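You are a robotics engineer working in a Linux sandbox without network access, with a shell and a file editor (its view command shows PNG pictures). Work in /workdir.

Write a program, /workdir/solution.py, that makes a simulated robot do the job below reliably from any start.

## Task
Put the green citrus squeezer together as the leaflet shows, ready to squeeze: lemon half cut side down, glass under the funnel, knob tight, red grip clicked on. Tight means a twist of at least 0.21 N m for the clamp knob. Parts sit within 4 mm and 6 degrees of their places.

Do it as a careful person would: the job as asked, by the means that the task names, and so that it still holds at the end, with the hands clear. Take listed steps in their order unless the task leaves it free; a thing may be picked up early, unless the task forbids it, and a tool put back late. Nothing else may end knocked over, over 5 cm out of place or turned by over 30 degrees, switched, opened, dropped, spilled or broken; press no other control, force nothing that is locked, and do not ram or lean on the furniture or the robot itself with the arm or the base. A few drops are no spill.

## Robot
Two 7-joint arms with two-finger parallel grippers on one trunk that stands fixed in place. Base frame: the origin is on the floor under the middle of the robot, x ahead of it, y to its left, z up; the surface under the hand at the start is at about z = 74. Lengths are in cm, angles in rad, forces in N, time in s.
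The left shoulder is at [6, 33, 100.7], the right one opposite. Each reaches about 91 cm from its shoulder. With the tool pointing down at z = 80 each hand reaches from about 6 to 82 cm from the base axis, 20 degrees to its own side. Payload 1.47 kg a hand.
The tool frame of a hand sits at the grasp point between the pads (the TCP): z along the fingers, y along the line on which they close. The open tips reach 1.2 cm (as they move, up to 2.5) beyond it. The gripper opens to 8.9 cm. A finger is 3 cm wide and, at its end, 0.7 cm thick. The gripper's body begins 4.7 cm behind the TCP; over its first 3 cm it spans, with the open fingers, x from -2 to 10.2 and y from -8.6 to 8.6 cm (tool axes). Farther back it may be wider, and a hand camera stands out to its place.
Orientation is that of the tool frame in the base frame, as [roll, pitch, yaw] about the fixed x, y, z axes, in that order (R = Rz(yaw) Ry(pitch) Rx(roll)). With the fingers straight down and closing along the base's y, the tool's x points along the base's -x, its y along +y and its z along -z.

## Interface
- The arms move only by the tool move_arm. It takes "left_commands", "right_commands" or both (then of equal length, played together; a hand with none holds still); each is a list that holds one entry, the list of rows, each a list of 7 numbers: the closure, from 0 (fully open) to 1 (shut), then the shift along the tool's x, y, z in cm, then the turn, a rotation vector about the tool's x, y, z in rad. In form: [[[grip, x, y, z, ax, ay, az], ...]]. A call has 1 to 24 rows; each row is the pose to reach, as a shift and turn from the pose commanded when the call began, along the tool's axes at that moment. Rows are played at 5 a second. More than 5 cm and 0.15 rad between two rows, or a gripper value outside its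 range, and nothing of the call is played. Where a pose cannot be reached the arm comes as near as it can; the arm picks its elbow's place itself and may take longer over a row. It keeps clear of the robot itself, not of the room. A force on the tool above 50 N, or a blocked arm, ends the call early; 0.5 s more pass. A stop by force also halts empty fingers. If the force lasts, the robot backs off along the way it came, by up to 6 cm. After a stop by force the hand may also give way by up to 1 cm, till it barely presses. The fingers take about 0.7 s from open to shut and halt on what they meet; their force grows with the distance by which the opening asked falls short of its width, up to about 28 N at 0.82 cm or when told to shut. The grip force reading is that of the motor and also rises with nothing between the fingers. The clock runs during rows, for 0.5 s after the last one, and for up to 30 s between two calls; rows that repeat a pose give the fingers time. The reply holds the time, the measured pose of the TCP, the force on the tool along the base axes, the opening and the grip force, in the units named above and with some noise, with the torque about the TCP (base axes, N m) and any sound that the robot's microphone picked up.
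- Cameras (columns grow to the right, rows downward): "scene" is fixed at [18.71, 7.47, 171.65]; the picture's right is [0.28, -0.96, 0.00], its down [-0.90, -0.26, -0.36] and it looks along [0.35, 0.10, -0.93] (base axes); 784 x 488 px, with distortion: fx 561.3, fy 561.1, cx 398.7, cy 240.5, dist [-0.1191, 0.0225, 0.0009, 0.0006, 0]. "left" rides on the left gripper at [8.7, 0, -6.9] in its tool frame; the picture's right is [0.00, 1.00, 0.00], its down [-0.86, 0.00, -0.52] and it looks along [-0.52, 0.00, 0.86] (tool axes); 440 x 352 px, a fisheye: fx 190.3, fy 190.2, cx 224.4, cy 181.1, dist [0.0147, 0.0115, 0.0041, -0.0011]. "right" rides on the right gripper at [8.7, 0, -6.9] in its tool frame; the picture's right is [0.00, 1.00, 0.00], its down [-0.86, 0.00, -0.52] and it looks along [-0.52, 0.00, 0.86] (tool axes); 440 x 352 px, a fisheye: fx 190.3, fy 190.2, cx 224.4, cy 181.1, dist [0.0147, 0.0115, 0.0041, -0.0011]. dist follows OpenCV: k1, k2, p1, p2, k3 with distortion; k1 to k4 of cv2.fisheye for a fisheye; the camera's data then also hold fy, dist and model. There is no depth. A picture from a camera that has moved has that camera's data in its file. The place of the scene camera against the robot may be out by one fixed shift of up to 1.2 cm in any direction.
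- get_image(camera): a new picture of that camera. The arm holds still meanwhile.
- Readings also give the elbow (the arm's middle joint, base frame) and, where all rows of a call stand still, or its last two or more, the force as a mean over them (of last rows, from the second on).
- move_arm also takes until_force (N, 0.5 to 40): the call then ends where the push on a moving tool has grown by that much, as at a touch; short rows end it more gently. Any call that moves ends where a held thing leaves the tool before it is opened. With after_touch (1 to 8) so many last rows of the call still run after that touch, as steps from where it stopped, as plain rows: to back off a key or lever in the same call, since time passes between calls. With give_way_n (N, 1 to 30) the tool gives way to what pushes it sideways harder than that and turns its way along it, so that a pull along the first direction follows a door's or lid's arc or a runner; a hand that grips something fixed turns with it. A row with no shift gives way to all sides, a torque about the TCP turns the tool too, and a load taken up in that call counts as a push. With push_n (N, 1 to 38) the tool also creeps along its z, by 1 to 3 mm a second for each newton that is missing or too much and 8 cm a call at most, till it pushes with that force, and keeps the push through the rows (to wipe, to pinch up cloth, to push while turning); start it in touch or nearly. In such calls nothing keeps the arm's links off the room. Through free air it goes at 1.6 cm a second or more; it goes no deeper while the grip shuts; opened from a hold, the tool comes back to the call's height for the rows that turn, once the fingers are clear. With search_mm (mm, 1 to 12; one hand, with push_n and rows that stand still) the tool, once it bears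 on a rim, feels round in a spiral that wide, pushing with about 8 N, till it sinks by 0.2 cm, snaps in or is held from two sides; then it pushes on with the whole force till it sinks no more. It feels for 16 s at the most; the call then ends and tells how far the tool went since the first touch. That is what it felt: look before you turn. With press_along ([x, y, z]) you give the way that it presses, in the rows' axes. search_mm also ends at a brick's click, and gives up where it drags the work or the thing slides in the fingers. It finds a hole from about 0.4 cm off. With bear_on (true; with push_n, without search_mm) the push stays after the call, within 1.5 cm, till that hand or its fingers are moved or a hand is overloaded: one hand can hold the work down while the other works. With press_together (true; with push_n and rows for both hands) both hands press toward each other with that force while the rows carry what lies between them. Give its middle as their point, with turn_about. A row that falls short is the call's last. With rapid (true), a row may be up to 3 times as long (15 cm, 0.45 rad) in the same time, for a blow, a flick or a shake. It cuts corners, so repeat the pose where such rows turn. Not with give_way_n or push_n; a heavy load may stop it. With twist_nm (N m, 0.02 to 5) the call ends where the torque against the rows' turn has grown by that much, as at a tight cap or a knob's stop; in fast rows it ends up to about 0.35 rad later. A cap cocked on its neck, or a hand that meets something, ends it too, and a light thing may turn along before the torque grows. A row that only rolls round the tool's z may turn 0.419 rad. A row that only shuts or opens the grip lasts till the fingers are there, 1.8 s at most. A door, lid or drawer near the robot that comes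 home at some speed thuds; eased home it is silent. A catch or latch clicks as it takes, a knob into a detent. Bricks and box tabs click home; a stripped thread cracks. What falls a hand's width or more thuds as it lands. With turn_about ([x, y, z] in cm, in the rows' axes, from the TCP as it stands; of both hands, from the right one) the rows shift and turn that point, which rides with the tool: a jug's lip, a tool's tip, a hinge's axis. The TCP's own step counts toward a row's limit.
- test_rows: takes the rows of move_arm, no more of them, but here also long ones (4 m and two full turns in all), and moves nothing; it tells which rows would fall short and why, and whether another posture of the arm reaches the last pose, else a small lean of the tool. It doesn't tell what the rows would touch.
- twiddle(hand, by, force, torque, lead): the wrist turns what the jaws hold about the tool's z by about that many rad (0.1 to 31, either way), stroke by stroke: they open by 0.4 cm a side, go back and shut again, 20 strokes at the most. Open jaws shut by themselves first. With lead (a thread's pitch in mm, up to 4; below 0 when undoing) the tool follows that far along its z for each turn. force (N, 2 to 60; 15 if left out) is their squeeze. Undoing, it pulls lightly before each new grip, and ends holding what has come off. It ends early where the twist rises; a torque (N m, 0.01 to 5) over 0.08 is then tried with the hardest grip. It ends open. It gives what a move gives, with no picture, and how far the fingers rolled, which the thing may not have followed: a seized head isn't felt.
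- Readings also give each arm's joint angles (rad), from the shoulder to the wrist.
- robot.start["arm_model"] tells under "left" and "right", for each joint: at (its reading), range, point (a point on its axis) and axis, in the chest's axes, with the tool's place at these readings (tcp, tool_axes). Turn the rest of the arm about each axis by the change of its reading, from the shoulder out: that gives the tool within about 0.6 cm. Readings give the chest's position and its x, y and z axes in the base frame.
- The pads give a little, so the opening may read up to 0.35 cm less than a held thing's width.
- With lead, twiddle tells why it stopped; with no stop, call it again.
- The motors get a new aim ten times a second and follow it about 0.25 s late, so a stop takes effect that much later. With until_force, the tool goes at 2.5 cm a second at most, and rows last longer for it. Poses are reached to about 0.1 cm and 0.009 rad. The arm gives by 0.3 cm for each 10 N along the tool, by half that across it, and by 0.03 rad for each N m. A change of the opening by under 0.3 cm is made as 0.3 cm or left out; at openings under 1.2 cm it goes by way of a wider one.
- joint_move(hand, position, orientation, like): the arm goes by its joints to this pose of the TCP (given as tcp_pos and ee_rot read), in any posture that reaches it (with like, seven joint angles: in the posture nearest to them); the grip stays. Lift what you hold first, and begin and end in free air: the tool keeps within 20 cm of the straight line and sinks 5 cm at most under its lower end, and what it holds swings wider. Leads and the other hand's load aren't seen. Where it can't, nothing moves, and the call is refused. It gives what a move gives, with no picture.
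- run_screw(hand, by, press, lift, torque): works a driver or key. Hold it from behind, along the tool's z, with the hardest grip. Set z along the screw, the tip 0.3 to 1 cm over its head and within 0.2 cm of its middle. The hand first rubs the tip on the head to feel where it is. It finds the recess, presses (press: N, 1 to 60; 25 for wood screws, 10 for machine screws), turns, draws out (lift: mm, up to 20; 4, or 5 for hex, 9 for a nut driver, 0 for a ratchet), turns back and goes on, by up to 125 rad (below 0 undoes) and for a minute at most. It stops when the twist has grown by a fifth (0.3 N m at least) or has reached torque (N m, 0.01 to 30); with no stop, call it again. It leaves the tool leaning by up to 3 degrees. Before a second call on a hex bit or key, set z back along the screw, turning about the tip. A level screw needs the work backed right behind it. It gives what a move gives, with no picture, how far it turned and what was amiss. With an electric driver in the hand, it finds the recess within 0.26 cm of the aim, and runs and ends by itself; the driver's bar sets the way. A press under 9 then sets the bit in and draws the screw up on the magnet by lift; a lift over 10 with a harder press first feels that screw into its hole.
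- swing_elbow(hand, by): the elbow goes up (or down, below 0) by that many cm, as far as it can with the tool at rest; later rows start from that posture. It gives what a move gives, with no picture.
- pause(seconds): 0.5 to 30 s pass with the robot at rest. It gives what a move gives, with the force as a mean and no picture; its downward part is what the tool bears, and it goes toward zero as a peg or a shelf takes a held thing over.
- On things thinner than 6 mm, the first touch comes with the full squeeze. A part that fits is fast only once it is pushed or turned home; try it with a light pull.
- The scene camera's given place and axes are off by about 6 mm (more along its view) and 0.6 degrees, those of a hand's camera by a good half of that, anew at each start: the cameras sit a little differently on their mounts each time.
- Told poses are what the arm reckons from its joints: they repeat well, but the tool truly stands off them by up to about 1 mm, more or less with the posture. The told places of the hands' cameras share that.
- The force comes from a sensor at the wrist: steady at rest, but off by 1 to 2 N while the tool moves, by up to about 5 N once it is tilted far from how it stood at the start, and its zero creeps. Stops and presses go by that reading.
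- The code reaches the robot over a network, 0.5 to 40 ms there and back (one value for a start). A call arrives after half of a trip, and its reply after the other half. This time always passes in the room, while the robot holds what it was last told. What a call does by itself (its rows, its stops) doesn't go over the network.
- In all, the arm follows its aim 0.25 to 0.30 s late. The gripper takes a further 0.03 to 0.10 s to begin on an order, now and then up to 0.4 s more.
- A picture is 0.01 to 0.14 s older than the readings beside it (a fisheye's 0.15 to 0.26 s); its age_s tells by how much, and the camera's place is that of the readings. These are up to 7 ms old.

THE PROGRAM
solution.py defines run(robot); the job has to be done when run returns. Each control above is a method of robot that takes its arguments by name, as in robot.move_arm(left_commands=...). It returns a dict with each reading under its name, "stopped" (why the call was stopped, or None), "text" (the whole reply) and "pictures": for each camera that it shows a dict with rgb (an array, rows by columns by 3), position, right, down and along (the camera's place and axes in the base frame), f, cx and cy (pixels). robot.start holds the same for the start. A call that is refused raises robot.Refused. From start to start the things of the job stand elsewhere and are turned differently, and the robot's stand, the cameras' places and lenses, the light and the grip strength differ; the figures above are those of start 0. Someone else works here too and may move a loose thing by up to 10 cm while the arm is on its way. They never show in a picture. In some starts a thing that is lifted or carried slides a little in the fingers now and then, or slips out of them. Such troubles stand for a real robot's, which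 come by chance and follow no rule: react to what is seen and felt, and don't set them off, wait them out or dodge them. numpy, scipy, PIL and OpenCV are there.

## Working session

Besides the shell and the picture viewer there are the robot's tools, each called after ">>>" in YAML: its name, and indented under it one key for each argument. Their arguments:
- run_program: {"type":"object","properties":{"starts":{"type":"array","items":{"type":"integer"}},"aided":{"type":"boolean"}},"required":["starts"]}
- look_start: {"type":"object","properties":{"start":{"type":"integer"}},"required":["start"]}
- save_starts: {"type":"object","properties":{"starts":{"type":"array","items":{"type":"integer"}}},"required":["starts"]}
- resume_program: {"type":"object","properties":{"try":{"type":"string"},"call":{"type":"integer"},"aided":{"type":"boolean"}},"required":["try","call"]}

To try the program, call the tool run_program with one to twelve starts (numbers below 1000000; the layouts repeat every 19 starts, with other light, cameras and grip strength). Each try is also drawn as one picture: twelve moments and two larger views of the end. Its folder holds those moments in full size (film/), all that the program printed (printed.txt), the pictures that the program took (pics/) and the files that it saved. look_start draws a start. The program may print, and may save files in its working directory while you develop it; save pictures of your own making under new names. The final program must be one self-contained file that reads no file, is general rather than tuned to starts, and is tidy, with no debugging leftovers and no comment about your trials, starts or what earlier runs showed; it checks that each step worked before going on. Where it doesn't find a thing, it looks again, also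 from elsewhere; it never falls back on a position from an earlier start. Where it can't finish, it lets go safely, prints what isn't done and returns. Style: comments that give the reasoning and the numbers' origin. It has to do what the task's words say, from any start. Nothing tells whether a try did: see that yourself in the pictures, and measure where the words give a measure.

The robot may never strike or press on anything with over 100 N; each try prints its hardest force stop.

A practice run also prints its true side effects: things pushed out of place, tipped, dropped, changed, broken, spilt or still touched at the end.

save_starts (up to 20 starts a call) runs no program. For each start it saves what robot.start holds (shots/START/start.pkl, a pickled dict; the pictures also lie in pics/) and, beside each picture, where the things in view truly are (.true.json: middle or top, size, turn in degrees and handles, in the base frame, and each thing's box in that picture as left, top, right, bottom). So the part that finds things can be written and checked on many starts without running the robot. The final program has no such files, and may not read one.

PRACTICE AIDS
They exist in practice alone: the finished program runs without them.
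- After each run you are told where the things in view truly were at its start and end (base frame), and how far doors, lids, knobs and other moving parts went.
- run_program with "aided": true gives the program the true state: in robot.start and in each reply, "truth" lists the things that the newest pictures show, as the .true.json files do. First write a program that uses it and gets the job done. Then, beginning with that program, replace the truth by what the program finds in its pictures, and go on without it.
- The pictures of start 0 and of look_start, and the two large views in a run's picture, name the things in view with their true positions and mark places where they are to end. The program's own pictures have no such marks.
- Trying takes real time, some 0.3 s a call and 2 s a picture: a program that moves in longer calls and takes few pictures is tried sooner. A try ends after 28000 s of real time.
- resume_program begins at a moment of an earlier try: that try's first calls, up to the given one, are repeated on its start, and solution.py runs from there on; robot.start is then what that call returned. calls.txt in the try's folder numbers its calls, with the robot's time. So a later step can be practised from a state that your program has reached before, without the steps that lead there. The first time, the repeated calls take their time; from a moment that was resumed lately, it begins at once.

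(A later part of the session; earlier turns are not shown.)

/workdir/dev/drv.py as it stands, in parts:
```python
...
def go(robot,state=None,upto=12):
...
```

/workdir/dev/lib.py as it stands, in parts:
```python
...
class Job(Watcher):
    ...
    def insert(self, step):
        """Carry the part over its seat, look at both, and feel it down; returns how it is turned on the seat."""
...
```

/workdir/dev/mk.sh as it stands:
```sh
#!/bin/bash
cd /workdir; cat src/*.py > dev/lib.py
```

```bash
cd /workdir && cat src/85_watcher.py src/80_mover.py src/60_body.py
```

```text
# ---------------------------------------------------------------- keeping track

class Moved(Stuck):
    """Things aren't where they were thought to be."""

    def __init__(self, things):
        super().__init__(" and ".join(f"the {t.kind}" for t in things) + " not where expected")
        self.things = things


class Nudged(Stuck):
    """The stand is a few mm from where it was measured."""


class Watcher(Mover):
    """Finds the things of the job and keeps track of them."""

    def __init__(self, robot):
        super().__init__(robot)
        self.stand = self.others = self.top = None
        self.fitted = []
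        self.jolted = False  # the stand may have been nudged since it was measured
        self.vain_searches = 0  # after each, the views are taken from elsewhere

    def snap(self, name):
        picture = super().snap(name)
        picture.loads = [Thing(t.kind, t.pose, t.carrier) for t in self.things if t.carrier]
        return picture

    def overviews(self, turn=0.0):
        """Four views from above all that stands on the table; between them they show the arms' whole reach."""
        for hand, (x, y, azimuth) in product(HANDS, ((52, 32, -0.7), (56, 6, -1.0))):
            target = np.array([x, y * side(hand), TABLE])
            for picture in self.look(hand, target, 41, self.radial(hand, target) + (azimuth + turn) * side(hand), 0):
                yield TopView(picture)

    def hand_for(self, point):
        """The hand on that side, unless it is full."""
        hand = HANDS[int(point[1] < 5)]
        return other(hand) if self.load(hand) else hand

    def closer_views(self, points, distance=23, turn=0.0):
        """Two views of each group of these points."""
        points = np.array(points)
        while len(points):
            near = np.linalg.norm(points[:, None, :2] - points[:, :2], axis=2) < 15
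            group = near[near.sum(1).argmax()]
            target = np.r_[(points[group].min(0) + points[group].max(0))[:2] / 2, TABLE + 1]
            points, hand = points[~group], self.hand_for(target)
            for azimuth in (0.5 + turn, 1.8 + turn):
                for picture in self.look(hand, target, distance, self.radial(hand, target) + azimuth * side(hand), 0):
                    yield TopView(picture)

    def survey(self):
        """Find stand and leaflet from above, learn on the stand how the cameras sit, then find the parts."""
        for hand in HANDS:
            self.line(hand, shifted(self.tool(hand), max(0, CLEAR_HEIGHT + 4 - self.tool(hand)[2, 3]) * EZ))
        for turn in (0.0, 0.0, 1.6, -1.2):
            try:
                overviews, closer = self.find_landmarks(turn), self.learn_mounts()
                views = [TopView(view.picture) for view in overviews] + closer  # laid out anew with the true mounts
                break
            except Stuck as trouble:
                self.note("TROUBLE", str(trouble))
                self.rise()
        else:
            raise Stuck("the stand wasn't found")
        for leaflet in (t for t in self.things if t.kind == "leaflet"):
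            measure(on_table(leaflet, 0.7, 0.02), [v.picture for v in views], [self.stand])
        self.things += self.find([kind for kind, _, _ in STEPS], views)
        self.see_clutter(views)
        self.top = table_top(views)

    def rise(self):
        """Take the hands up over everything, feeling their way, as what stands near them isn't known."""
        for hand in HANDS:
            if self.tool(hand)[2, 3] < CLEAR_HEIGHT - 1:
                self.feel(hand, (CLEAR_HEIGHT - self.tool(hand)[2, 3]) * unit(EZ - 0.3 * self.tool(hand)[:3, 2]), force=6)

    def find_landmarks(self, turn):
        unseen = Shape(1, 3).block(rectangle(30, 100, -50, 70), 0, 25, weight=0)
        self.things = [Thing("other", pose((0, 0, TABLE)), shape=unseen)]
        for hand in HANDS:
            self.park(hand, afresh=True)
        views = list(self.overviews(turn))
        self.stand, leaflet = views and find_stand(views), views and find_leaflet(views)
        if not self.stand or not leaflet:
            raise Stuck("stand and leaflet aren't both in sight")
        for view in views:
            self.expect_stand(view.picture)
        self.things, self.others = [self.stand, leaflet], None
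        self.wall = leaflet.pose[0, 3] + 17  # its strut needs that much table behind it
        self.see_clutter(views)
        return views

    def expect_stand(self, picture):
        """Before the mounts are known a picture may show the stand 1.5 cm off; beyond that it has been moved."""
        stand = Thing("stand", self.stand.pose)
        if measure(on_table(stand, 0.8, 0.04), [picture], []) < 0.3 and support(stand, [picture], [])[1] > 60:
            raise Moved([self.stand])

    @property
    def known(self):
        return [t for t in self.things if t is not self.others]

    def see_clutter(self, views):
        self.things, self.others = self.known, clutter(views, self.known)
        self.things.append(self.others)

    def learn_mounts(self):
        """Each camera looks at the stand from four sides."""
        pictures, target = [], apply(self.stand.pose, (2.5, 0, 9))
        for hand, (azimuth, tilt) in product(HANDS[::-1], ((-1.5, 0), (-0.5, 0.5), (0.5, 0.1), (1.5, 0.5))):
            for picture in self.look(hand, target, 25, self.radial(hand, target) + azimuth * side(hand), tilt, 2.5):
                self.expect_stand(picture)
                pictures.append(picture)
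        for camera in self.cameras.values():
            camera.fix = np.eye(4)
        calibrate([on_table(self.stand, 1, 0.05)] + [open_fingers(hand) for hand in HANDS], pictures, [self.stand],
                  list(self.cameras.values()), 0.6)
        agreeing = [p.camera.name for p in pictures if support(self.stand, [p], [])[0] > 0.42]
        self.note("calibrated", np.array([support(self.stand, [p], [])[0] for p in pictures]))
        if len(agreeing) < len(pictures) or min(map(agreeing.count, HANDS)) < 2:
            raise Stuck("the views of the stand don't agree")
        return [TopView(picture) for picture in pictures]

    def find(self, kinds, views, dropped=False):
        """Find parts in the views; go closer where they show a find dimly, or a spot that may be a missing part."""
        visited = [np.zeros(3)]
        for _ in range(4):
            found = find_parts(kinds, views, self.known, dropped)
            places = [part.middle for part in found]
            if len(found) < len(kinds):
                places += [spot.middle for spot in spots(views, self.known + found) if spot.radius < 12]
            places = [p for p in places if sorted(v.worth(p, v.seen) for v in views)[-1] < 4.5
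                      and np.linalg.norm(p - visited, axis=1).min() > 6]
            if not places:
                break
            views += self.closer_views(places)
            visited += places
        for part in found:
            if part.kind == "grip":
                face_grip(part, [v.picture for v in views], self.known + found)
        return found

    def search(self, lost):
        """Find things anew: round where they were, then all over the table, then once more from other sides.

        What isn't found is kept as clutter only; returns whether all were found.
        """
        if self.stand in lost:
            self.search_stand(nearby=False)
        lost = [t for t in lost if t is not self.stand]
        self.things = [t for t in self.things if t not in lost]
        places, views, turn = [t.middle for t in lost], [], wrap(0.6 * self.vain_searches, 2.2)
        for more in (self.closer_views(places, 30, turn), self.overviews(turn), self.closer_views(places, 25, turn - 1.6),
                     self.overviews(turn + 1.6)):
            views += more if lost else ()
            for found in self.find([t.kind for t in lost], views, dropped=True) if lost and views else ():
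                thing = min((t for t in lost if t.kind == found.kind), key=lambda t: np.linalg.norm(t.middle - found.middle))
                thing.pose = found.pose
                lost.remove(thing)
                self.things.append(thing)
                skin = self.others.shape.skin
                self.others.shape.skin = skin[np.linalg.norm((skin - thing.middle)[:, :2], axis=1) > thing.shape.ball[1] + 1]
        if lost and views:
            self.vain_searches += 1
            self.see_clutter(views)
        return not lost

    def search_stand(self, nearby=True):
        """Measure the stand anew: from three sides where it stood, or else from high above."""
        if nearby:
            seen = self.built()
            pictures, doubt = self.inspect(self.stand, 25, (-1.2, 0, 1.2)), on_table(seen, 0.4, 0.04)
            score = measure(doubt, pictures, self.loose)
            self.note("restand", len(pictures), score, doubt.x[[0, 1, 5]])
            if score > 0.5:
                return self.move_stand(seen.pose)
        self.rise()
        reach = Shape(1, 2).lathe([(11, 0), (11, 24)], weight=0)  # all that the column may now stand in
        self.things.append(Thing("other", self.stand.pose, shape=reach))
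        try:
            for turn in (0.0, -1.6, 1.2):
                stand = find_stand(list(self.closer_views([self.stand.middle], 41, turn)), self.built().shape)
                if stand:
                    self.move_stand(stand.pose)
                    self.jolted = True
                    return
        finally:
            self.things.pop()
        raise Stuck("the stand is nowhere to be seen")

    def built(self):
        """The stand with what the fitted parts hide of it."""
        parts = [(t.shape, inv(self.stand.pose) @ t.pose) for t in self.fitted]
        return Thing("stand", self.stand.pose, shape=self.stand.shape.covered_by(parts))

    @property
    def loose(self):
        return [t for t in self.known if t is not self.stand and t not in self.fitted]

    def move_stand(self, to):
        change, self.jolted = to @ inv(self.stand.pose), False
        for thing in [self.stand] + self.fitted:
            thing.pose = change @ thing.pose

    def check_stand(self, picture):
        """One picture measures the stand to about 2 mm: enough to tell that it has been moved or nudged."""
        seen = Thing("stand", self.stand.pose)
        doubt = Unknown(seen, (0.3, 0.3, 0.02, 0, 0, 0.03), pose(seen.pose[:3, 3]))
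        others = [t for t in self.things if t is not self.stand]
        score, (before, outline) = measure(doubt, [picture], others), support(self.stand, [picture], others)
        self.note("stand", before, score, outline, doubt.x[[0, 1, 5]])
        if outline > 60 and score < 0.35:
            raise Moved([self.stand])
        if outline > 60 and before < 0.6 * score and np.linalg.norm(doubt.x * (1, 1, 0, 0, 0, 6)) > 0.35:
            self.jolted = True
            raise Nudged("the stand has been nudged")

    def check_loose(self, picture, but):
        """Anything loose near the hand that the picture should show, and doesn't, may now stand in its way."""
        gone = []
        for thing in self.loose + [self.stand]:
            if np.linalg.norm((thing.middle - but.middle)[:2]) < 22 and thing is not but and thing.kind != "leaflet":
                score, outline = support(thing, [picture], self.things, 1.5)
                self.note("  near", thing.kind, score, outline)
                gone += [thing] * bool(outline > 40 and score < 0.2)
        if gone:
            raise Moved(gone)

    def note(self, *what):
        pass

    def inspect(self, thing, distance=20, azimuths=(-0.8, 0.8)):
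        """Pictures of a thing from several sides, taken by the hand that is free and nearer."""
        target = thing.middle
        hands = sorted(HANDS, key=lambda h: (bool(self.load(h)), np.linalg.norm(self.tool(h)[:3, 3] - target)))
        pictures = []
        for hand, azimuth in product(hands, azimuths):
            if len(pictures) < len(azimuths):
                pictures += self.look(hand, target, distance, self.radial(hand, target) + azimuth * side(hand), 0.5)
        return pictures


# ---------------------------------------------------------------- getting about

def view_pose(target, distance, azimuth, tilt):
    """The tool pose whose camera sees the target 9 degrees above the picture's middle, clear of the fingers."""
    R = pointing(azimuth, tilt)
    along = R @ CAMERA_MOUNT[:3, :3] @ unit([0, -0.16, 1])
    return pose(target - along * distance - R @ CAMERA_MOUNT[:3, 3], R)


REST = np.array([0, -0.26, 0, 2.04, 0, 1.35, 0])  # elbow up, fingers down: the arms' posture at the start
CLEAR_HEIGHT = TABLE + 30  # a TCP this high passes over stand and leaflet


class Mover(Body):
    """Moves the hands round what is known to stand on the table."""

    def __init__(self, robot):
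        super().__init__(robot)
        self.things = []
        self.wall = 92.0  # the nearest that the room's wall is taken to be until the leaflet has been found
        self.parks = {h: [pose((36, 50 * side(h), TABLE + 34), pointing(a * side(h), 0)) for a in (-1, 2, -2, 3)]
                      for h in HANDS}
        self.rest = {h: self.arms[h].solve(self.parks[h][0][None], REST)[0][0] for h in HANDS}

    def load(self, hand):
        return next((t for t in self.things if t.carrier == hand), None)

    def room(self, hand, without=None, parked=False):
        """The obstacles for one arm, with the other one where it is or where it parks."""
        points = [apply(t.pose, t.shape.skin) for t in self.things if t is not without and t.carrier is None]
        arm = self.arms[other(hand)].whole(self.rest[other(hand)], 8) if parked else self.whole_arm(other(hand))
        return Room(np.vstack([np.zeros((1, 3))] + points), self.wall, arm, self.arms[hand].shoulder)

    def route_to(self, hand, goal, tail, room, gap):
        return plan_route(self.arms[hand], self.joints(hand), self.tool(hand), goal, room, gap, self.load(hand), tail)

    def drive(self, hand, path, room, opening=None, rest=0):
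        """Play a planned path, at half speed where the hand is near a thing or low enough to meet an unseen one."""
        arm, gap, load = self.arms[hand], self.gap(hand), self.load(hand)
        joints, _, clear = follow(arm, self.joints(hand)[None], [path], room, gap, load)
        middles, radii, _ = arm.balls(joints[0], gap, load)
        slow = (clear[0] < 2.5) | ((middles[..., 2] - radii).min(1) < TABLE + 10)
        rows = [T for a, b, gently in zip([self.tool(hand)] + path, path, slow)
                for T in straight(a, b, 1.6 if gently else 4, 0.08 if gently else 0.14)]
        return self.play(hand, rows + rows[-1:] * rest, opening)

    def travel(self, hand, goals, tail=lambda goal: (), opening=None, rest=2):
        """Go to the first of the goals to which a way is found, if need be by way of the parking place."""
        gap = max(self.gap(hand), opening or 0)
        for detour in (False, True):
            if detour:
                self.park(hand, afresh=True)
            room = self.room(hand)
            for goal in goals:
                path = self.route_to(hand, goal, tail(goal), room, gap)
                if path is not None:
                    if self.drive(hand, path, room, opening, rest):
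                        self.give_way(hand)
                        raise Stuck(f"the {hand} hand met something on its way")
                    return goal
        raise NoWay(f"no way for the {hand} hand")

    def give_way(self, hand):
        """After an unforeseen touch: 3 cm along the push, and upward."""
        force = self.reading(hand, "contact_force")
        self.line(hand, shifted(self.tool(hand), 2 * unit(force) * (np.linalg.norm(force) > 4) + EZ), 0.8)

    def park(self, hand, afresh=False):
        """Take a hand out of the other's way; afresh also undoes what the elbow has drifted."""
        if np.linalg.norm(self.tool(hand)[:3, 3] - self.parks[hand][0][:3, 3]) > 1:
            room = self.room(hand)
            paths = (self.route_to(hand, goal, (), room, self.gap(hand)) for goal in self.parks[hand])
            path = next((p for p in paths if p is not None), None)
            if path is None or self.drive(hand, path, room):
                raise Stuck(f"the {hand} hand can't leave the table")
        drift = np.abs(self.joints(hand) - self.rest[hand])[:6].max()
        if drift > (0.3 if afresh else 0.7):
            goal = self.parks[hand][0]
            try:
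                self.do("joint_move", hand=hand, position=goal[:3, 3].tolist(), like=self.rest[hand].tolist(),
                        orientation=Rotation.from_matrix(goal[:3, :3]).as_euler("xyz").tolist())
            except NoWay:
                pass  # the posture that the arm has will do

    def radial(self, hand, point):
        x, y = np.asarray(point)[:2] - self.arms[hand].shoulder[:2]
        return np.arctan2(y, x)

    def views(self, hand, target, distance, azimuth, tilt, margin=2.0):
        """Poses for a look at the target that the arm can take, the nearest to the wished one first."""
        arm, room = self.arms[hand], self.room(hand, parked=True)
        options = np.array(list(product((0, 4, 9), np.arange(-6, 7) * 0.25, (0, -0.2, 0.2, -0.4, 0.4))))
        poses = np.array([view_pose(target, distance + d, azimuth + a, tilt + t) for d, a, t in options])
        Q, error = arm.solve(poses, self.rest[hand])
        cost = np.abs(options) @ (0.15, 1.5, 2) + 2 * (1 - np.minimum(arm.room(Q) / 0.5, 1)) ** 2
        fit = np.flatnonzero((error < 0.1) & (arm.room(Q) > 0.15))
        if len(fit):
            fit = fit[room.clearance(*arm.balls(Q[fit], FULL_GAP, self.load(hand))) > margin]
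        return list(poses[fit[np.argsort(cost[fit])][:4]])

    def look(self, hand, target, distance, azimuth, tilt, margin=2.0):
        """A picture of the target from about there, in a list; none where the arm can't get there."""
        goals = self.views(hand, target, distance, azimuth, tilt, margin)
        if not goals:
            return []
        self.park(other(hand))
        try:
            self.travel(hand, goals)
        except Stuck:
            return []
        return [self.snap(hand)]


# ---------------------------------------------------------------- the robot

class Stuck(Exception):
    """A step can't be done as things are."""


class NoWay(Stuck):
    """No path was found; nothing has been touched."""


class Body:
    """The robot's controls in terms of poses in the base frame, and its newest readings."""

    def __init__(self, robot):
        self.robot, self.reply = robot, robot.start
        self.arms = {hand: Arm(robot.start, hand) for hand in HANDS}
        self.cameras = {hand: Camera(hand) for hand in HANDS}
        self.closure = dict.fromkeys(HANDS, 0.0)
        self.sounds = []

    def do(self, control, **arguments):
        try:
            self.reply = getattr(self.robot, control)(**arguments)
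        except self.robot.Refused as refusal:
            raise NoWay(f"{control} was refused: {refusal}") from None
        if self.reply.get("heard"):
            self.sounds.append(str(self.reply["heard"]))
        return self.reply

    def reading(self, hand, name):
        return np.array(self.reply[f"{hand}_{name}"], float)

    def tool(self, hand):
        return pose(self.reading(hand, "tcp_pos"), Rotation.from_euler("xyz", self.reading(hand, "ee_rot")).as_matrix())

    def gap(self, hand):
        return max(0.0, float(self.reading(hand, "finger_gap")))

    def joints(self, hand):
        return self.reading(hand, "joint angles")

    def whole_arm(self, hand):
        return self.arms[hand].whole(self.joints(hand), self.gap(hand))

    def play(self, hand, poses, opening=None, **options):
        """Take the tool through the poses; returns why it was stopped, or None."""
        if opening is not None:
            self.closure[hand] = float(np.clip(1 - opening / FULL_GAP, 0, 1))
        poses = list(poses)
        while poses:
            here = self.tool(hand)
            poses = straight(here, poses[0], 4.5, 0.14) + poses[1:]
            steps = np.array([np.r_[T[:3, 3], rotvec(T[:3, :3])] for T in (inv(here) @ T for T in poses[:24])])
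            # Far from a call's first pose the rotation vectors spread: begin anew before they pass the limit.
            wide = np.flatnonzero(np.linalg.norm(np.diff(steps[:, 3:], axis=0), axis=1) > 0.148)
            count = wide[0] + 1 if len(wide) else len(steps)
            rows = [[self.closure[hand], *map(float, step)] for step in steps[:count]]
            if self.do("move_arm", **{f"{hand}_commands": [rows]}, **options)["stopped"]:
                return self.reply["stopped"]
            poses = poses[count:]
        return None

    def line(self, hand, goal, step=ROW_SHIFT, rest=0, **options):
        """Go straight to the goal in rows of that step, and stand there for some rows more."""
        return self.play(hand, straight(self.tool(hand), goal, step) + [goal] * rest, **options)

    def feel(self, hand, way, enough=0.15, force=4.0):
        """Go slowly along the way until something is met; returns the distance that is left.

        A stop takes effect a row late: rows of 2.5 mm keep what that adds under 20 N. The force
        reading wanders while the tool moves, so a stop counts only when it repeats.
        """
        end, left = self.tool(hand)[:3, 3] + way, np.linalg.norm(way)
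        for attempt in range(10):
            stopped = self.line(hand, shifted(self.tool(hand), left * unit(way)), 0.25, until_force=force)
            before, left = left, (end - self.tool(hand)[:3, 3]) @ unit(way)
            if not stopped or left < enough or (attempt and before - left < 0.15):
                break
        return left

    def settle(self, hand, goal):
        """Go to the goal, and once more for what the arm fell short."""
        return self.line(hand, goal, 1.2) or self.line(hand, goal)

    def jaws(self, hand, opening):
        return self.play(hand, [self.tool(hand)], opening)

    def stand_still(self, hand):
        """Two rows at rest: the forces are then given as a mean, and a picture shows the tool where it is."""
        return self.play(hand, [self.tool(hand)] * 2)

    def snap(self, name):
        data = self.robot.get_image(camera=name)["pictures"][name]
        return Picture(data, self.cameras[name], {h: self.tool(h) for h in HANDS}, {h: self.gap(h) for h in HANDS},
                       {h: self.whole_arm(h) for h in HANDS})
```

```bash
cd /workdir && ls runs | tail -12 && for s in 50 51 52 54; do echo $s; grep '== state' runs/028_start$s/notes.txt | tr '\n' ';' | cut -c1-700; echo; done
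```

```text
026_start46
026_start47
027_start42
028_start48
028_start49
028_start50
028_start51
028_start52
028_start53
028_start54
028_start55
028_start56
50
  71 p22     217 == state 0 call 71 cpu 72;  93 p27     287 == state 1 call 93 cpu 76; 113 p32     323 == state 2 call 113 cpu 77; 139 p37     394 == state 3 call 139 cpu 78; 173 p45     475 == state 4 call 173 cpu 79; 203 p53     538 == state 5 call 203 cpu 81; 238 p62     624 == state 6 call 238 cpu 83; 267 p69     681 == state 7 call 267 cpu 84; 290 p74     734 == state 8 call 290 cpu 85; 322 p81     827 == state 9 call 322 cpu 87; 740 p115   1581 == state 10 call 740 cpu 138; 780 p127   1686 == state 11 call 780 cpu 143; 827 p139   1801 == state 12 call 827 cpu 146;

51
  58 p18     176 == state 0 call 58 cpu 84;  77 p23     236 == state 1 call 77 cpu 85;  98 p28     276 == state 2 call 98 cpu 86; 122 p33     330 == state 3 call 122 cpu 87; 149 p38     379 == state 4 call 149 cpu 88; 170 p43     423 == state 5 call 170 cpu 91; 205 p52     508 == state 6 call 205 cpu 93; 235 p59     564 == state 7 call 235 cpu 95; 266 p66     643 == state 8 call 266 cpu 96; 292 p71     695 == state 9 call 292 cpu 97; 652 p100   1236 == state 10 call 652 cpu 145; 697 p112   1364 == state 11 call 697 cpu 152; 740 p124   1471 == state 12 call 740 cpu 156;

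52
  51 p16     160 == state 0 call 51 cpu 66;  70 p21     218 == state 1 call 70 cpu 69;  90 p26     251 == state 2 call 90 cpu 70; 115 p31     313 == state 3 call 115 cpu 71; 141 p36     370 == state 4 call 141 cpu 72; 161 p41     407 == state 5 call 161 cpu 73; 197 p50     499 == state 6 call 197 cpu 75; 228 p57     560 == state 7 call 228 cpu 77; 252 p62     617 == state 8 call 252 cpu 78; 276 p67     674 == state 9 call 276 cpu 79; 695 p75    1212 == state 10 call 695 cpu 83; 726 p82    1286 == state 11 call 726 cpu 85; 752 p89    1333 == state 12 call 752 cpu 87;

54
  50 p16     153 == state 0 call 50 cpu 61;  71 p21     221 == state 1 call 71 cpu 64;  90 p26     252 == state 2 call 90 cpu 65; 126 p34     345 == state 3 call 126 cpu 68; 155 p39     406 == state 4 call 155 cpu 69; 176 p44     450 == state 5 call 176 cpu 70;
```

```bash
cd /workdir && cat > dev/res.sh <<'EOF'
#!/bin/bash
# res.sh RUN k upto : solution.py resumes from that state
cd /workdir; dev/mk.sh
cat > solution.py <<EOT
import os
os.environ['OMP_NUM_THREADS']=os.environ['OPENBLAS_NUM_THREADS']='1'
import sys; sys.path.insert(0,'/workdir/dev')
from drv import *
def run(robot): go(robot,'/workdir/runs/$1/state_$2.pkl',$3)
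EOT
grep "== state $2 " runs/$1/notes.txt
EOF
chmod +x dev/res.sh; dev/res.sh 028_start50 9 10; cat dev/rec.py | head -40
```

```text
 322 p81     827 == state 9 call 322 cpu 87
from aid import *
class Counter:
    def __init__(s,r,n=0): s.r=r; s.n=n; s.start=r.start; s.Refused=r.Refused; s.truth=r.start.get('truth'); s.real=0
    def __getattr__(s,k):
        f=getattr(s.r,k)
        def g(**a):
            s.n+=1; t=time.time(); x=f(**a); s.real+=time.time()-t
            if 'truth' in x and k=='get_image': s.truth=x['truth']
            return x
        return g
def entry(b,p,tag=''):
    return dict(tag=tag,cam=p.camera.name,pic=p.data,read={k:v for k,v in b.reply.items() if k not in('pictures','arm_model','text','truth')},truth=b.robot.truth,things=[(t.kind,t.pose.copy(),t.carrier) for t in b.things if t.kind in SHAPES])
def load(run):
    d=pickle.load(open(f'/workdir/runs/{run}/log.pkl','rb'))
    class R: start=d['start']
    b=Mover(R); P=[]
    for e in [e for e in d['log'] if e['cam']!='scene']:
        b.reply=e['read']
        p=Picture(e['pic'],b.cameras[e['cam']],{h:b.tool(h) for h in HANDS},{h:b.gap(h) for h in HANDS},{h:b.whole_arm(h) for h in HANDS})
        p.tag=e['tag']; p.truth=e['truth']; p.read=e['read']; p.things=[Thing(*t) for t in e['things']]; p.extra=e.get('extra'); P.append(p)
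    b.truth=[]
    for t in [t for p in P for t in p.truth or []]:
        if not any(u['name']==t['name'] and np.linalg.norm(np.subtract(u['centre'],t['centre']))<1 for u in b.truth): b.truth.append(t)
    return b,P
SURVEY=['021_start0','021_start1']+[f'022_start{s}' for s in range(21,33)]+[f'023_start{s}' for s in range(33,38)]
```

>>> resume_program:
  try: "028_start50"
  call: 322
  aided: true

```text
start 50: the program ran to its end; ended at 1114 s after 154 calls; force stops 0; side effects: none; picture: runs/029_start50/film.png
truly, at the start (base frame, cm): squeezer stand middle [49.3, -8.6, 85.8], turned -101.0 degrees; drip dish middle [64.7, 0.7, 74.7], turned 78.0 degrees; juice glass middle [43.6, 25.3, 76.8], turned 89.0 degrees; spacer sleeve middle [71.4, 1.7, 76.4], turned -4.0 degrees; spacer sleeve middle [36.8, 25.1, 76.4], turned 135.0 degrees; funnel bracket middle [58.8, 33.7, 74.9], turned -47.0 degrees; juice funnel middle [64.4, 11.5, 76.2], turned 76.0 degrees; round strainer middle [75.8, -26.4, 74.8], turned -128.0 degrees; small lemon half middle [45.5, -30.9, 75.7], turned -66.0 degrees; squeezer head middle [48.2, 9.4, 78.1], turned 96.0 degrees; lever rod middle [64.0, -26.7, 74.7], turned 128.0 degrees; clamp knob middle [71.8, -34.1, 75.0], turned -87.0 degrees; lever grip middle [70.9, -16.0, 75.2], turned 66.0 degrees
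truly, at the end (base frame, cm): squeezer stand middle [49.5, -9.0, 85.8], turned -104.0 degrees; drip dish middle [48.1, -8.6, 76.1], turned 73.0 degrees; juice glass middle [48.1, -8.6, 78.5], turned -121.0 degrees; spacer sleeve middle [54.1, -10.1, 81.2], turned -8.0 degrees; spacer sleeve middle [54.1, -10.2, 87.8], turned -75.0 degrees; funnel bracket middle [49.8, -9.1, 84.5], turned -104.0 degrees; juice funnel middle [48.1, -8.7, 84.4], turned 18.0 degrees; round strainer middle [48.2, -8.7, 86.7], turned 53.0 degrees; small lemon half middle [48.2, -8.7, 87.8], turned 69.0 degrees; squeezer head middle [50.2, -9.8, 94.3], turned -105.0 degrees; lever rod middle [64.0, -26.7, 74.7], turned 128.0 degrees; clamp knob middle [54.1, -10.2, 97.2], turned 123.0 degrees; lever grip middle [70.9, -16.0, 75.2], turned 66.0 degrees; mill paddle middle [45.2, 56.0, 78.7], turned -90.0 degrees; crank knob middle [46.2, 45.5, 75.6], turned -90.0 degrees; thumb nut middle [55.2, 52.0, 74.6], turned -90.0 degrees
['rod not fitted', 'grip not fitted'] 1113.7 cpu 5
```

```bash
cd /workdir && cut -c1-190 runs/029_start50/notes.txt | tail -90
```

```text
 331 p84     854 restand 3 0.68 [0.20 -0.23 -0.03]
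 334 p84     867 reach knob right 0 16 [71.74 -34.06 83.39] tilt 0.15
 335 p85     867 hover knob 0.66 [-0.12 -0.00 -0.02 | -0.0 0.0 0.1]
 335 p85     867        true-mine [0.16 0.02 0.03] yaw -87.0 tilt 0
 335 p85     867   near grip 0.67 44.56
 335 p85     867   near rod 0.56 133.95
 339 p85     875 closed knob 3.15 27.20
 343 p87     878 hold 41.84 42.52 [-0.03 0.00 -0.00 | 0.0 0.8 0.0] [-0.00 0.00 -0.00]
 343 p87     878        true-mine [0.06 0.03 -0.00] yaw -87.0 tilt 0
 346 p88     887 hold 41.94 42.25 [-0.03 -0.00 -0.00 | -0.0 1.0 0.0] [-0.00 -0.00 -0.00]
 346 p88     887        true-mine [0.12 -0.22 0.04] yaw 143.0 tilt 0
 346 p88     887 stand 0.82 0.86 134.69 [0.04 -0.02 0.00]
 349 p88     891      >> move_arm {'stopped': "stopped in row 6 (right hand): the force on the tool changed by as much as was asked; the commanded pose now lies on the row's line, as far alo
 350 p88     892      >> move_arm {'stopped': "stopped in row 3 (right hand): the force on the tool changed by as much as was asked; the commanded pose now lies on the row's line, as far alo
 350 p88     892 lowered 1.37 [-0.50 1.30 1.20]
 351 p88     896      >> move_arm {'stopped': 'stopped in row 1 (right hand): it sank and bears again, or is held from two sides; the commanded pose is now the measured one', 'the right tool
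 351 p88     896 searched [0.14 -0.02 0.69 | -0.4 -0.1 135.1] 
 351 p88     896 lowered 0.69 [0.40 2.20 0.60]
 356 p90     900 knob 0.79 0.61 [0.01 -0.10 -0.07 -0.00] 0.65 [-0.10 1.10 1.10] true-mine [0.14 -0.02 0.07] yaw 142.0 tilt 0
 361 p90     910    twist 4.05 0.00 3.15 0 [4.60 4.40 3.70]
 363 p90     912    opened 4.05 -0.01
 367 p92     920 knob 3.93 0.58 [0.06 -0.01 -0.04 -0.00] 0.54 [-0.10 0.90 0.90] true-mine [0.08 -0.01 0.18] yaw -90.0 tilt 0
 372 p92     931    twist 4.04 0.02 3.15 0 [1.30 5.10 3.70]
 374 p92     933    opened 8.10 0.01
 378 p94     941 knob 3.93 0.59 [0.00 -0.02 0.00 0.00] 0.46 [-0.10 1.00 1.00] true-mine [0.08 0.01 0.16] yaw 38.0 tilt 0
 383 p94     952    twist 4.05 0.01 3.15 0 [2.10 4.90 4.40]
 385 p94     954    opened 12.15 0.01
 389 p96     962 knob 3.93 0.59 [-0.01 0.00 -0.03 -0.01] 0.35 [0.10 1.20 1.30] true-mine [0.08 0.01 0.17] yaw 166.0 tilt 0
 394 p96     973    twist 4.05 0.02 3.15 0 [0.70 5.10 3.90]
 396 p96     975    opened 16.20 0.02
 400 p98     983 knob 3.93 0.59 [-0.01 -0.01 0.01 0.02] 0.28 [0.00 1.10 0.80] true-mine [0.09 0.03 0.14] yaw -67.0 tilt 0
 405 p98     993    twist 4.05 0.00 3.15 0 [4.30 5.30 3.60]
 407 p98     996    opened 20.25 0.00
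 411 p100   1003 knob 3.93 0.62 [0.01 0.00 -0.01 -0.03] 0.19 [0.10 1.20 1.20] true-mine [0.08 0.02 0.13] yaw 61.0 tilt 0
 416 p100   1014    twist 4.06 0.02 3.15 0 [6.00 4.70 2.50]
 418 p100   1016    opened 24.31 0.01
 422 p102   1024 knob 3.93 0.65 [-0.00 -0.02 0.02 -0.00] 0.13 [0.00 1.10 1.40] true-mine [0.08 -0.06 0.19] yaw -171.0 tilt 0
 427 p102   1034    twist 4.05 0.00 3.15 0 [4.00 3.00 4.50]
 429 p102   1037    opened 28.36 0.01
 433 p104   1044 knob 3.93 0.65 [0.00 -0.00 -0.01 0.03] 0.03 [0.00 1.20 1.10] true-mine [0.08 -0.06 0.19] yaw -43.0 tilt 0
 438 p104   1055    twist 4.05 0.02 3.15 0 [3.40 2.50 4.30]
 440 p104   1057    opened 32.41 0.03
 444 p106   1065 knob 3.93 0.59 [0.00 -0.01 -0.03 -0.00] -0.05 [0.20 1.00 1.10] true-mine [0.08 -0.05 0.17] yaw 84.0 tilt 0
 449 p106   1076    twist 4.05 0.03 3.15 0 [3.40 2.30 4.10]
 451 p106   1078    opened 36.46 0.04
 455 p108   1086 knob 3.93 0.62 [-0.01 -0.01 -0.07 0.01] -0.09 [0.10 0.80 1.30] true-mine [0.09 -0.04 0.11] yaw -147.0 tilt 0
 458 p108   1093      >> move_arm {'stopped': 'stopped in row 10 (right hand): the torque grew by the amount asked; the commanded pose is now the measured one', 'stopped in row 10 (right han
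 459 p108   1094    twist 1.12 -0.08 3.15 7 [0.40 0.90 1.70]
 461 p108   1096    twist 1.20 0.18 3.15 8 [0.00 0.90 3.70]
 463 p108   1097    twist 1.28 0.16 3.15 8 [0.20 1.00 5.20]
 465 p108   1099    twist 1.36 0.07 3.15 7 [-1.20 0.40 7.10]
 467 p108   1101    twist 1.44 0.29 3.15 8 [-0.30 0.60 6.50]
 469 p108   1103    twist 1.51 0.17 3.15 8 [-1.10 0.20 7.20]
 471 p108   1104    twist 1.59 0.40 3.15 8 [-0.70 -0.10 6.70]
 473 p108   1107    opened 38.05 0.39
 475 p108   1110 == state 10 call 475 cpu 5
```

```bash
cd /workdir && dev/res.sh 028_start51 9 10
```

```text
 292 p71     695 == state 9 call 292 cpu 97
```

>>> resume_program:
  try: "028_start51"
  call: 292
  aided: true

```text
start 51: the program ran to its end; ended at 983 s after 169 calls; force stops 0; side effects: none; picture: runs/030_start51/film.png
truly, at the start (base frame, cm): squeezer stand middle [56.0, 15.8, 85.8], turned 93.0 degrees; drip dish middle [37.1, 30.5, 74.7], turned 167.0 degrees; juice glass middle [41.4, 45.6, 76.8], turned 123.0 degrees; spacer sleeve middle [68.8, 15.0, 76.4], turned -42.0 degrees; spacer sleeve middle [44.8, 31.2, 76.4], turned 61.0 degrees; funnel bracket middle [66.2, 43.6, 74.9], turned 114.0 degrees; juice funnel middle [63.9, 30.6, 76.2], turned -130.0 degrees; round strainer middle [41.6, 20.3, 74.8], turned -148.0 degrees; small lemon half middle [36.5, -8.6, 75.7], turned 119.0 degrees; squeezer head middle [47.4, -23.8, 78.1], turned 167.0 degrees; lever rod middle [62.2, -3.5, 74.7], turned 103.0 degrees; clamp knob middle [37.9, 0.8, 75.0], turned -112.0 degrees; lever grip middle [69.2, -2.4, 75.2], turned 177.0 degrees
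truly, at the end (base frame, cm): squeezer stand middle [56.0, 15.8, 85.8], turned 93.0 degrees; drip dish middle [57.6, 16.0, 76.1], turned 141.0 degrees; juice glass middle [57.6, 15.9, 78.5], turned -113.0 degrees; spacer sleeve middle [51.4, 15.6, 81.2], turned 155.0 degrees; spacer sleeve middle [51.4, 15.6, 87.8], turned -86.0 degrees; funnel bracket middle [55.7, 15.8, 84.5], turned 93.0 degrees; juice funnel middle [57.5, 16.0, 84.4], turned -141.0 degrees; round strainer middle [57.6, 16.1, 86.7], turned -100.0 degrees; small lemon half middle [57.5, 15.9, 87.8], turned 76.0 degrees; squeezer head middle [55.2, 16.4, 94.3], turned 93.0 degrees; lever rod middle [62.2, -3.5, 74.7], turned 103.0 degrees; clamp knob middle [51.3, 15.6, 97.2], turned 7.0 degrees; lever grip middle [69.2, -2.4, 75.2], turned 177.0 degrees; crank knob middle [41.2, 60.5, 75.6], turned -90.0 degrees; crown nut middle [50.2, 60.5, 74.8], turned -90.0 degrees; mill paddle middle [40.2, 71.0, 78.7], turned -90.0 degrees
['rod not fitted', 'grip not fitted'] 983.2 cpu 4
```

```bash
cd /workdir && cut -c1-150 runs/030_start51/notes.txt | grep -v 'near\|true-mine \[.*tilt 0$XX' | tail -62
```

```text
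 295 p71     711 reach knob left 0 32 [37.80 0.79 83.39] tilt 0.15
 296 p72     711 hover knob 0.65 [-0.04 -0.03 -0.00 | 0.0 -0.0 0.2]
 296 p72     711        true-mine [0.06 0.03 -0.00] yaw -112.0 tilt 0
 300 p72     720 closed knob 3.15 27.90
 304 p74     722 hold 38.48 40.23 [-0.03 0.00 -0.02 | -0.0 1.1 0.0] [0.01 0.00 -0.01]
 304 p74     722        true-mine [0.03 0.04 -0.01] yaw -112.0 tilt 0
 307 p75     732 hold 32.70 35.62 [-0.05 0.00 -0.01 | -0.0 1.8 0.0] [0.01 0.00 -0.01]
 307 p75     732        true-mine [-0.07 -0.08 -0.00] yaw 40.0 tilt 0
 307 p75     732 stand 0.70 0.75 162.48 [-0.11 -0.00 0.00]
 310 p75     736      >> move_arm {'stopped': "stopped in row 7 (left hand): the force on the tool changed by as much as was asked; the commanded pose
 310 p75     736 lowered 0.70 [3.00 1.20 -0.70]
 316 p77     746 knob 3.93 0.54 [-0.07 -0.05 0.09 -0.05] 0.87 [-1.00 0.80 0.90] true-mine [-0.03 -0.00 -0.15] yaw 39.0 tilt 0
 321 p77     756    twist 4.05 0.01 3.15 0 [0.10 1.60 4.50]
 323 p77     759    opened 4.05 0.01
 327 p79     766 knob 3.93 0.55 [0.01 0.01 0.02 0.00] 0.81 [-1.50 0.80 1.00] true-mine [-0.04 -0.02 -0.09] yaw 167.0 tilt 0
 332 p79     777    twist 4.05 0.01 3.15 0 [-2.20 1.50 4.90]
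 334 p79     779    opened 8.10 0.02
 338 p81     786 knob 3.93 0.57 [0.01 -0.01 -0.00 0.01] 0.73 [-1.60 0.60 0.70] true-mine [-0.05 -0.01 -0.11] yaw -65.0 tilt 0
 343 p81     797    twist 4.05 0.02 3.15 0 [-6.90 2.80 5.40]
 345 p81     799    opened 12.15 0.02
 349 p83     807 knob 3.93 0.51 [-0.02 0.00 -0.01 -0.04] 0.64 [-1.60 0.80 0.60] true-mine [-0.03 -0.01 -0.12] yaw 64.0 tilt 0
 354 p83     818    twist 3.92 0.02 3.19 0 [-4.70 3.20 4.80]
 356 p83     820    opened 16.06 0.02
 360 p85     828 knob 3.93 0.49 [-0.02 0.00 0.02 0.01] 0.58 [-1.50 0.80 0.20] true-mine [-0.01 -0.02 -0.16] yaw -160.0 tilt 0
 365 p85     840    twist 3.92 0.01 3.13 0 [2.90 0.20 3.50]
 367 p85     843    opened 19.98 0.01
 371 p87     850 knob 3.93 0.51 [0.04 -0.01 -0.02 0.05] 0.48 [-1.60 0.70 0.40] true-mine [-0.04 -0.01 -0.16] yaw -24.0 tilt 0
 376 p87     861    twist 3.91 0.02 3.19 0 [-4.40 3.10 5.10]
 378 p87     864    opened 23.89 0.03
 382 p89     871 knob 3.93 0.56 [0.01 0.01 -0.01 0.01] 0.40 [-1.40 0.70 0.30] true-mine [-0.06 -0.01 -0.08] yaw 112.0 tilt 0
 387 p89     882    twist 3.92 -0.01 3.13 0 [-4.00 3.00 4.70]
 389 p89     884    opened 27.82 0.00
 393 p91     892 knob 3.93 0.56 [0.00 -0.00 0.02 0.01] 0.34 [-1.50 0.90 0.00] true-mine [-0.06 -0.01 -0.12] yaw -113.0 tilt 0
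 398 p91     902    twist 3.92 0.03 3.19 0 [-4.20 3.10 4.80]
 400 p91     904    opened 31.73 0.02
 404 p93     912 knob 3.93 0.56 [-0.02 -0.00 -0.01 0.04] 0.25 [-1.30 0.60 0.20] true-mine [-0.03 -0.01 -0.13] yaw 23.0 tilt 0
 409 p93     922    twist 4.05 0.05 3.15 0 [-4.30 3.00 5.10]
 411 p93     925    opened 35.79 0.05
 415 p95     932 knob 3.93 0.52 [0.00 0.01 0.04 0.02] 0.21 [-1.70 0.80 0.30] true-mine [-0.04 -0.02 -0.19] yaw 151.0 tilt 0
 418 p95     938      >> move_arm {'stopped': 'stopped in row 8 (left hand): the torque grew by the amount asked; the commanded pose is now the measur
 419 p95     938    twist 0.93 -0.02 3.15 7 [-1.20 0.80 0.40]
 421 p95     940    twist 1.01 0.05 3.15 6 [-1.80 1.00 2.80]
 423 p95     942    twist 1.08 0.05 3.15 5 [-2.40 1.50 4.20]
 425 p95     944    twist 1.17 0.06 3.15 4 [-3.10 1.30 6.10]
 427 p95     945    twist 1.24 0.05 3.15 3 [-2.90 1.40 6.00]
 429 p95     947    twist 1.32 0.05 3.15 2 [-3.10 1.30 5.90]
 431 p95     948    twist 1.41 0.05 3.15 1 [-3.10 1.40 5.80]
 433 p95     950    twist 1.49 0.04 3.15 0 [-2.90 1.10 6.10]
 434 p95     952      >> move_arm {'stopped': 'stopped in row 6 (left hand): the torque grew by the amount asked; the commanded pose is now the measur
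 435 p95     953    twist 2.13 -0.00 3.15 7 [-2.30 0.90 0.70]
 437 p95     955    twist 2.21 0.09 3.15 6 [-3.50 1.00 4.60]
 439 p95     956    twist 2.28 0.26 3.15 8 [-0.90 0.50 1.80]
 441 p95     958    twist 2.36 0.21 3.15 8 [-1.80 0.80 5.00]
 443 p95     960    twist 2.44 0.28 3.15 8 [-3.30 1.20 5.80]
 445 p95     962    twist 2.52 0.33 3.19 8 [-1.50 0.50 4.50]
 447 p95     963    twist 2.60 0.25 3.19 8 [-3.40 1.10 5.00]
 449 p95     965    twist 2.68 0.20 3.15 8 [-0.60 0.90 2.70]
 451 p95     966    twist 2.76 0.14 3.13 8 [-1.80 0.90 4.30]
 453 p95     968    twist 2.84 0.33 3.09 8 [-5.00 1.30 6.10]
 455 p95     970    twist 2.91 0.51 3.09 8 [-4.50 0.50 5.90]
 457 p95     973    opened 38.70 0.51
 459 p95     975 == state 10 call 459 cpu 4
```

```bash
cd /workdir && dev/res.sh 028_start54 5 7
```

```text
 176 p44     450 == state 5 call 176 cpu 70
```

>>> resume_program:
  try: "028_start54"
  call: 176
  aided: true

```text
start 54: the program ran to its end; ended at 608 s after 76 calls; force stops 0; side effects: none; picture: runs/031_start54/film.png
truly, at the start (base frame, cm): squeezer stand middle [57.8, 6.3, 85.8], turned -82.0 degrees; drip dish middle [71.6, 19.6, 74.7], turned 94.0 degrees; juice glass middle [51.0, 37.6, 76.8], turned 6.0 degrees; spacer sleeve middle [48.6, 23.3, 76.4], turned 159.0 degrees; spacer sleeve middle [42.6, 6.7, 76.4], turned 17.0 degrees; funnel bracket middle [51.1, 48.3, 74.9], turned 87.0 degrees; juice funnel middle [73.3, 3.7, 76.2], turned -53.0 degrees; round strainer middle [51.8, -12.5, 74.8], turned -112.0 degrees; small lemon half middle [39.9, -4.6, 75.7], turned -30.0 degrees; squeezer head middle [48.0, -25.1, 78.1], turned -129.0 degrees; lever rod middle [67.1, -16.0, 74.7], turned 87.0 degrees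; clamp knob middle [59.8, -21.1, 75.0], turned 119.0 degrees; lever grip middle [60.0, -12.2, 75.2], turned -154.0 degrees
truly, at the end (base frame, cm): squeezer stand middle [57.8, 6.3, 85.8], turned -82.0 degrees; drip dish middle [56.2, 6.1, 76.1], turned 52.0 degrees; juice glass middle [56.3, 6.0, 78.5], turned -76.0 degrees; spacer sleeve middle [48.6, 23.3, 76.4], turned 159.0 degrees; spacer sleeve middle [62.4, 6.9, 81.2], turned -83.0 degrees; funnel bracket middle [58.1, 6.3, 84.4], turned -82.0 degrees; juice funnel middle [56.4, 6.1, 84.2], turned -63.0 degrees; round strainer middle [56.4, 6.1, 86.6], turned 77.0 degrees; small lemon half middle [56.3, 6.0, 87.7], turned 83.0 degrees; squeezer head middle [48.0, -25.1, 78.1], turned -129.0 degrees; lever rod middle [67.1, -16.0, 74.7], turned 87.0 degrees; clamp knob middle [59.8, -21.1, 75.0], turned 119.0 degrees; lever grip middle [60.0, -12.2, 75.2], turned -154.0 degrees; crank knob middle [46.2, 55.5, 75.6], turned -90.0 degrees; mill paddle middle [45.2, 66.0, 78.7], turned -90.0 degrees; crown nut middle [55.2, 55.5, 74.8], turned -90.0 degrees
['sleeve not fitted', 'head not fitted'] 607.9 cpu 6
```

```bash
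cd /workdir && cut -c1-170 runs/031_start54/notes.txt | grep -v 'near' | tail -62
```

```text
 182 p46     464 host funnel 2 0.73 [0.03 -0.17 0.01 | -0.3 0.7 0.0]
 184 p46     473 reach strainer right 8 60 [52.96 -12.61 83.43] tilt 7.68
 185 p47     473 hover strainer 0.72 [-0.08 0.10 0.03 | -0.0 0.0 0.0]
 185 p47     473        true-mine [-0.05 0.02 -0.14] yaw -112.0 tilt 0
 189 p47     482 closed strainer 6.24 27.80
 193 p49     485 hold 154.24 154.72 [-0.00 0.00 -0.00 | -0.1 0.1 0.0] [0.00 0.00 -0.00]
 193 p49     485        true-mine [-0.03 -0.03 -0.05] yaw -112.0 tilt 0
 196 p50     494 hold 127.73 128.47 [0.01 0.00 -0.02 | -0.0 0.1 0.0] [0.01 0.00 -0.02]
 196 p50     494        true-mine [-0.01 0.01 -0.12] yaw 76.0 tilt 1
 196 p50     494 stand 0.61 0.68 179.84 [-0.04 0.02 -0.01]
 200 p50     498 eased [-0.00 -0.06 0.86 | 0.1 -0.0 -59.8] 0.80 [-0.04 0.03 -0.00]
 201 p50     499 eased [0.02 0.01 0.70 | -0.0 -0.1 -59.8] 2.70 [0.02 -0.04 0.00]
 202 p50     500 eased [-0.02 0.02 0.67 | 0.1 -0.0 -59.8] 0.70 [-0.01 0.03 -0.00]
 203 p50     501 eased [-0.02 0.03 0.66 | -0.0 -0.1 -59.8] 2.10 [-0.01 -0.03 -0.00]
 204 p50     502 eased [-0.05 0.12 0.54 | -0.0 0.0 -59.8] 0.20 [0.04 0.05 -0.00]
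 205 p50     504 eased [-0.03 0.13 0.43 | -0.0 0.0 -59.8] 0.00 [0.05 0.02 -0.00]
 206 p50     505 eased [-0.06 0.14 0.33 | -0.0 0.0 -59.8] 0.00 [0.10 0.04 0.01]
 207 p50     506 eased [-0.04 0.15 0.21 | 0.1 -0.0 -59.8] 0.50 [0.07 0.06 -0.00]
 208 p50     507 eased [-0.03 0.15 0.16 | 0.1 -0.0 -59.8] 1.80 [0.09 0.05 -0.00]
 211 p51     510 seated 1 0.70 [-0.15 -0.01 0.27] 1.23
 219 p53     537 seated 3 0.67 [-0.03 0.04 0.08] 2.02
 219 p53     537        true-mine [-0.05 0.06 0.07] yaw 77.0 tilt 2 | stand true-mine [0.01 0.07 -0.25] yaw -82.0 tilt 0
 219 p53     537 == state 6 call 219 cpu 3
 221 p53     546 reach lemon right 8 72 [41.06 -4.42 83.52] tilt 8.02
 222 p54     546 hover lemon 0.80 [-0.01 0.04 0.00 | -0.0 -0.0 0.0]
 222 p54     546        true-mine [-0.09 0.08 0.21] yaw -30.0 tilt 0
 229 p54     557 closed lemon 4.45 6.50
 233 p56     560 hold 30.20 40.83 [0.01 -0.00 -0.04 | 0.0 -1.5 0.0] [-0.04 -0.00 -0.04]
 233 p56     560        true-mine [-0.11 -0.00 0.14] yaw -30.0 tilt 0
 236 p57     568 hold 34.74 46.69 [0.05 -0.00 0.07 | -0.0 -1.2 0.0] [0.02 -0.00 0.07]
 236 p57     568        true-mine [0.03 0.01 0.09] yaw 83.0 tilt 0
 236 p57     568 stand 0.51 0.73 219.97 [-0.04 0.10 -0.01]
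 239 p57     571 lowered 1.11 [0.00 0.40 0.10]
 242 p58     574 seated 1 0.69 [0.07 0.03 0.19] 0.00
 250 p60     598 seated 3 0.69 [0.10 -0.06 0.11] 0.00
 250 p60     598        true-mine [0.01 -0.01 0.23] yaw 83.0 tilt 2 | stand true-mine [0.01 0.07 -0.25] yaw -82.0 tilt 0
 250 p60     598 == state 7 call 250 cpu 6
```

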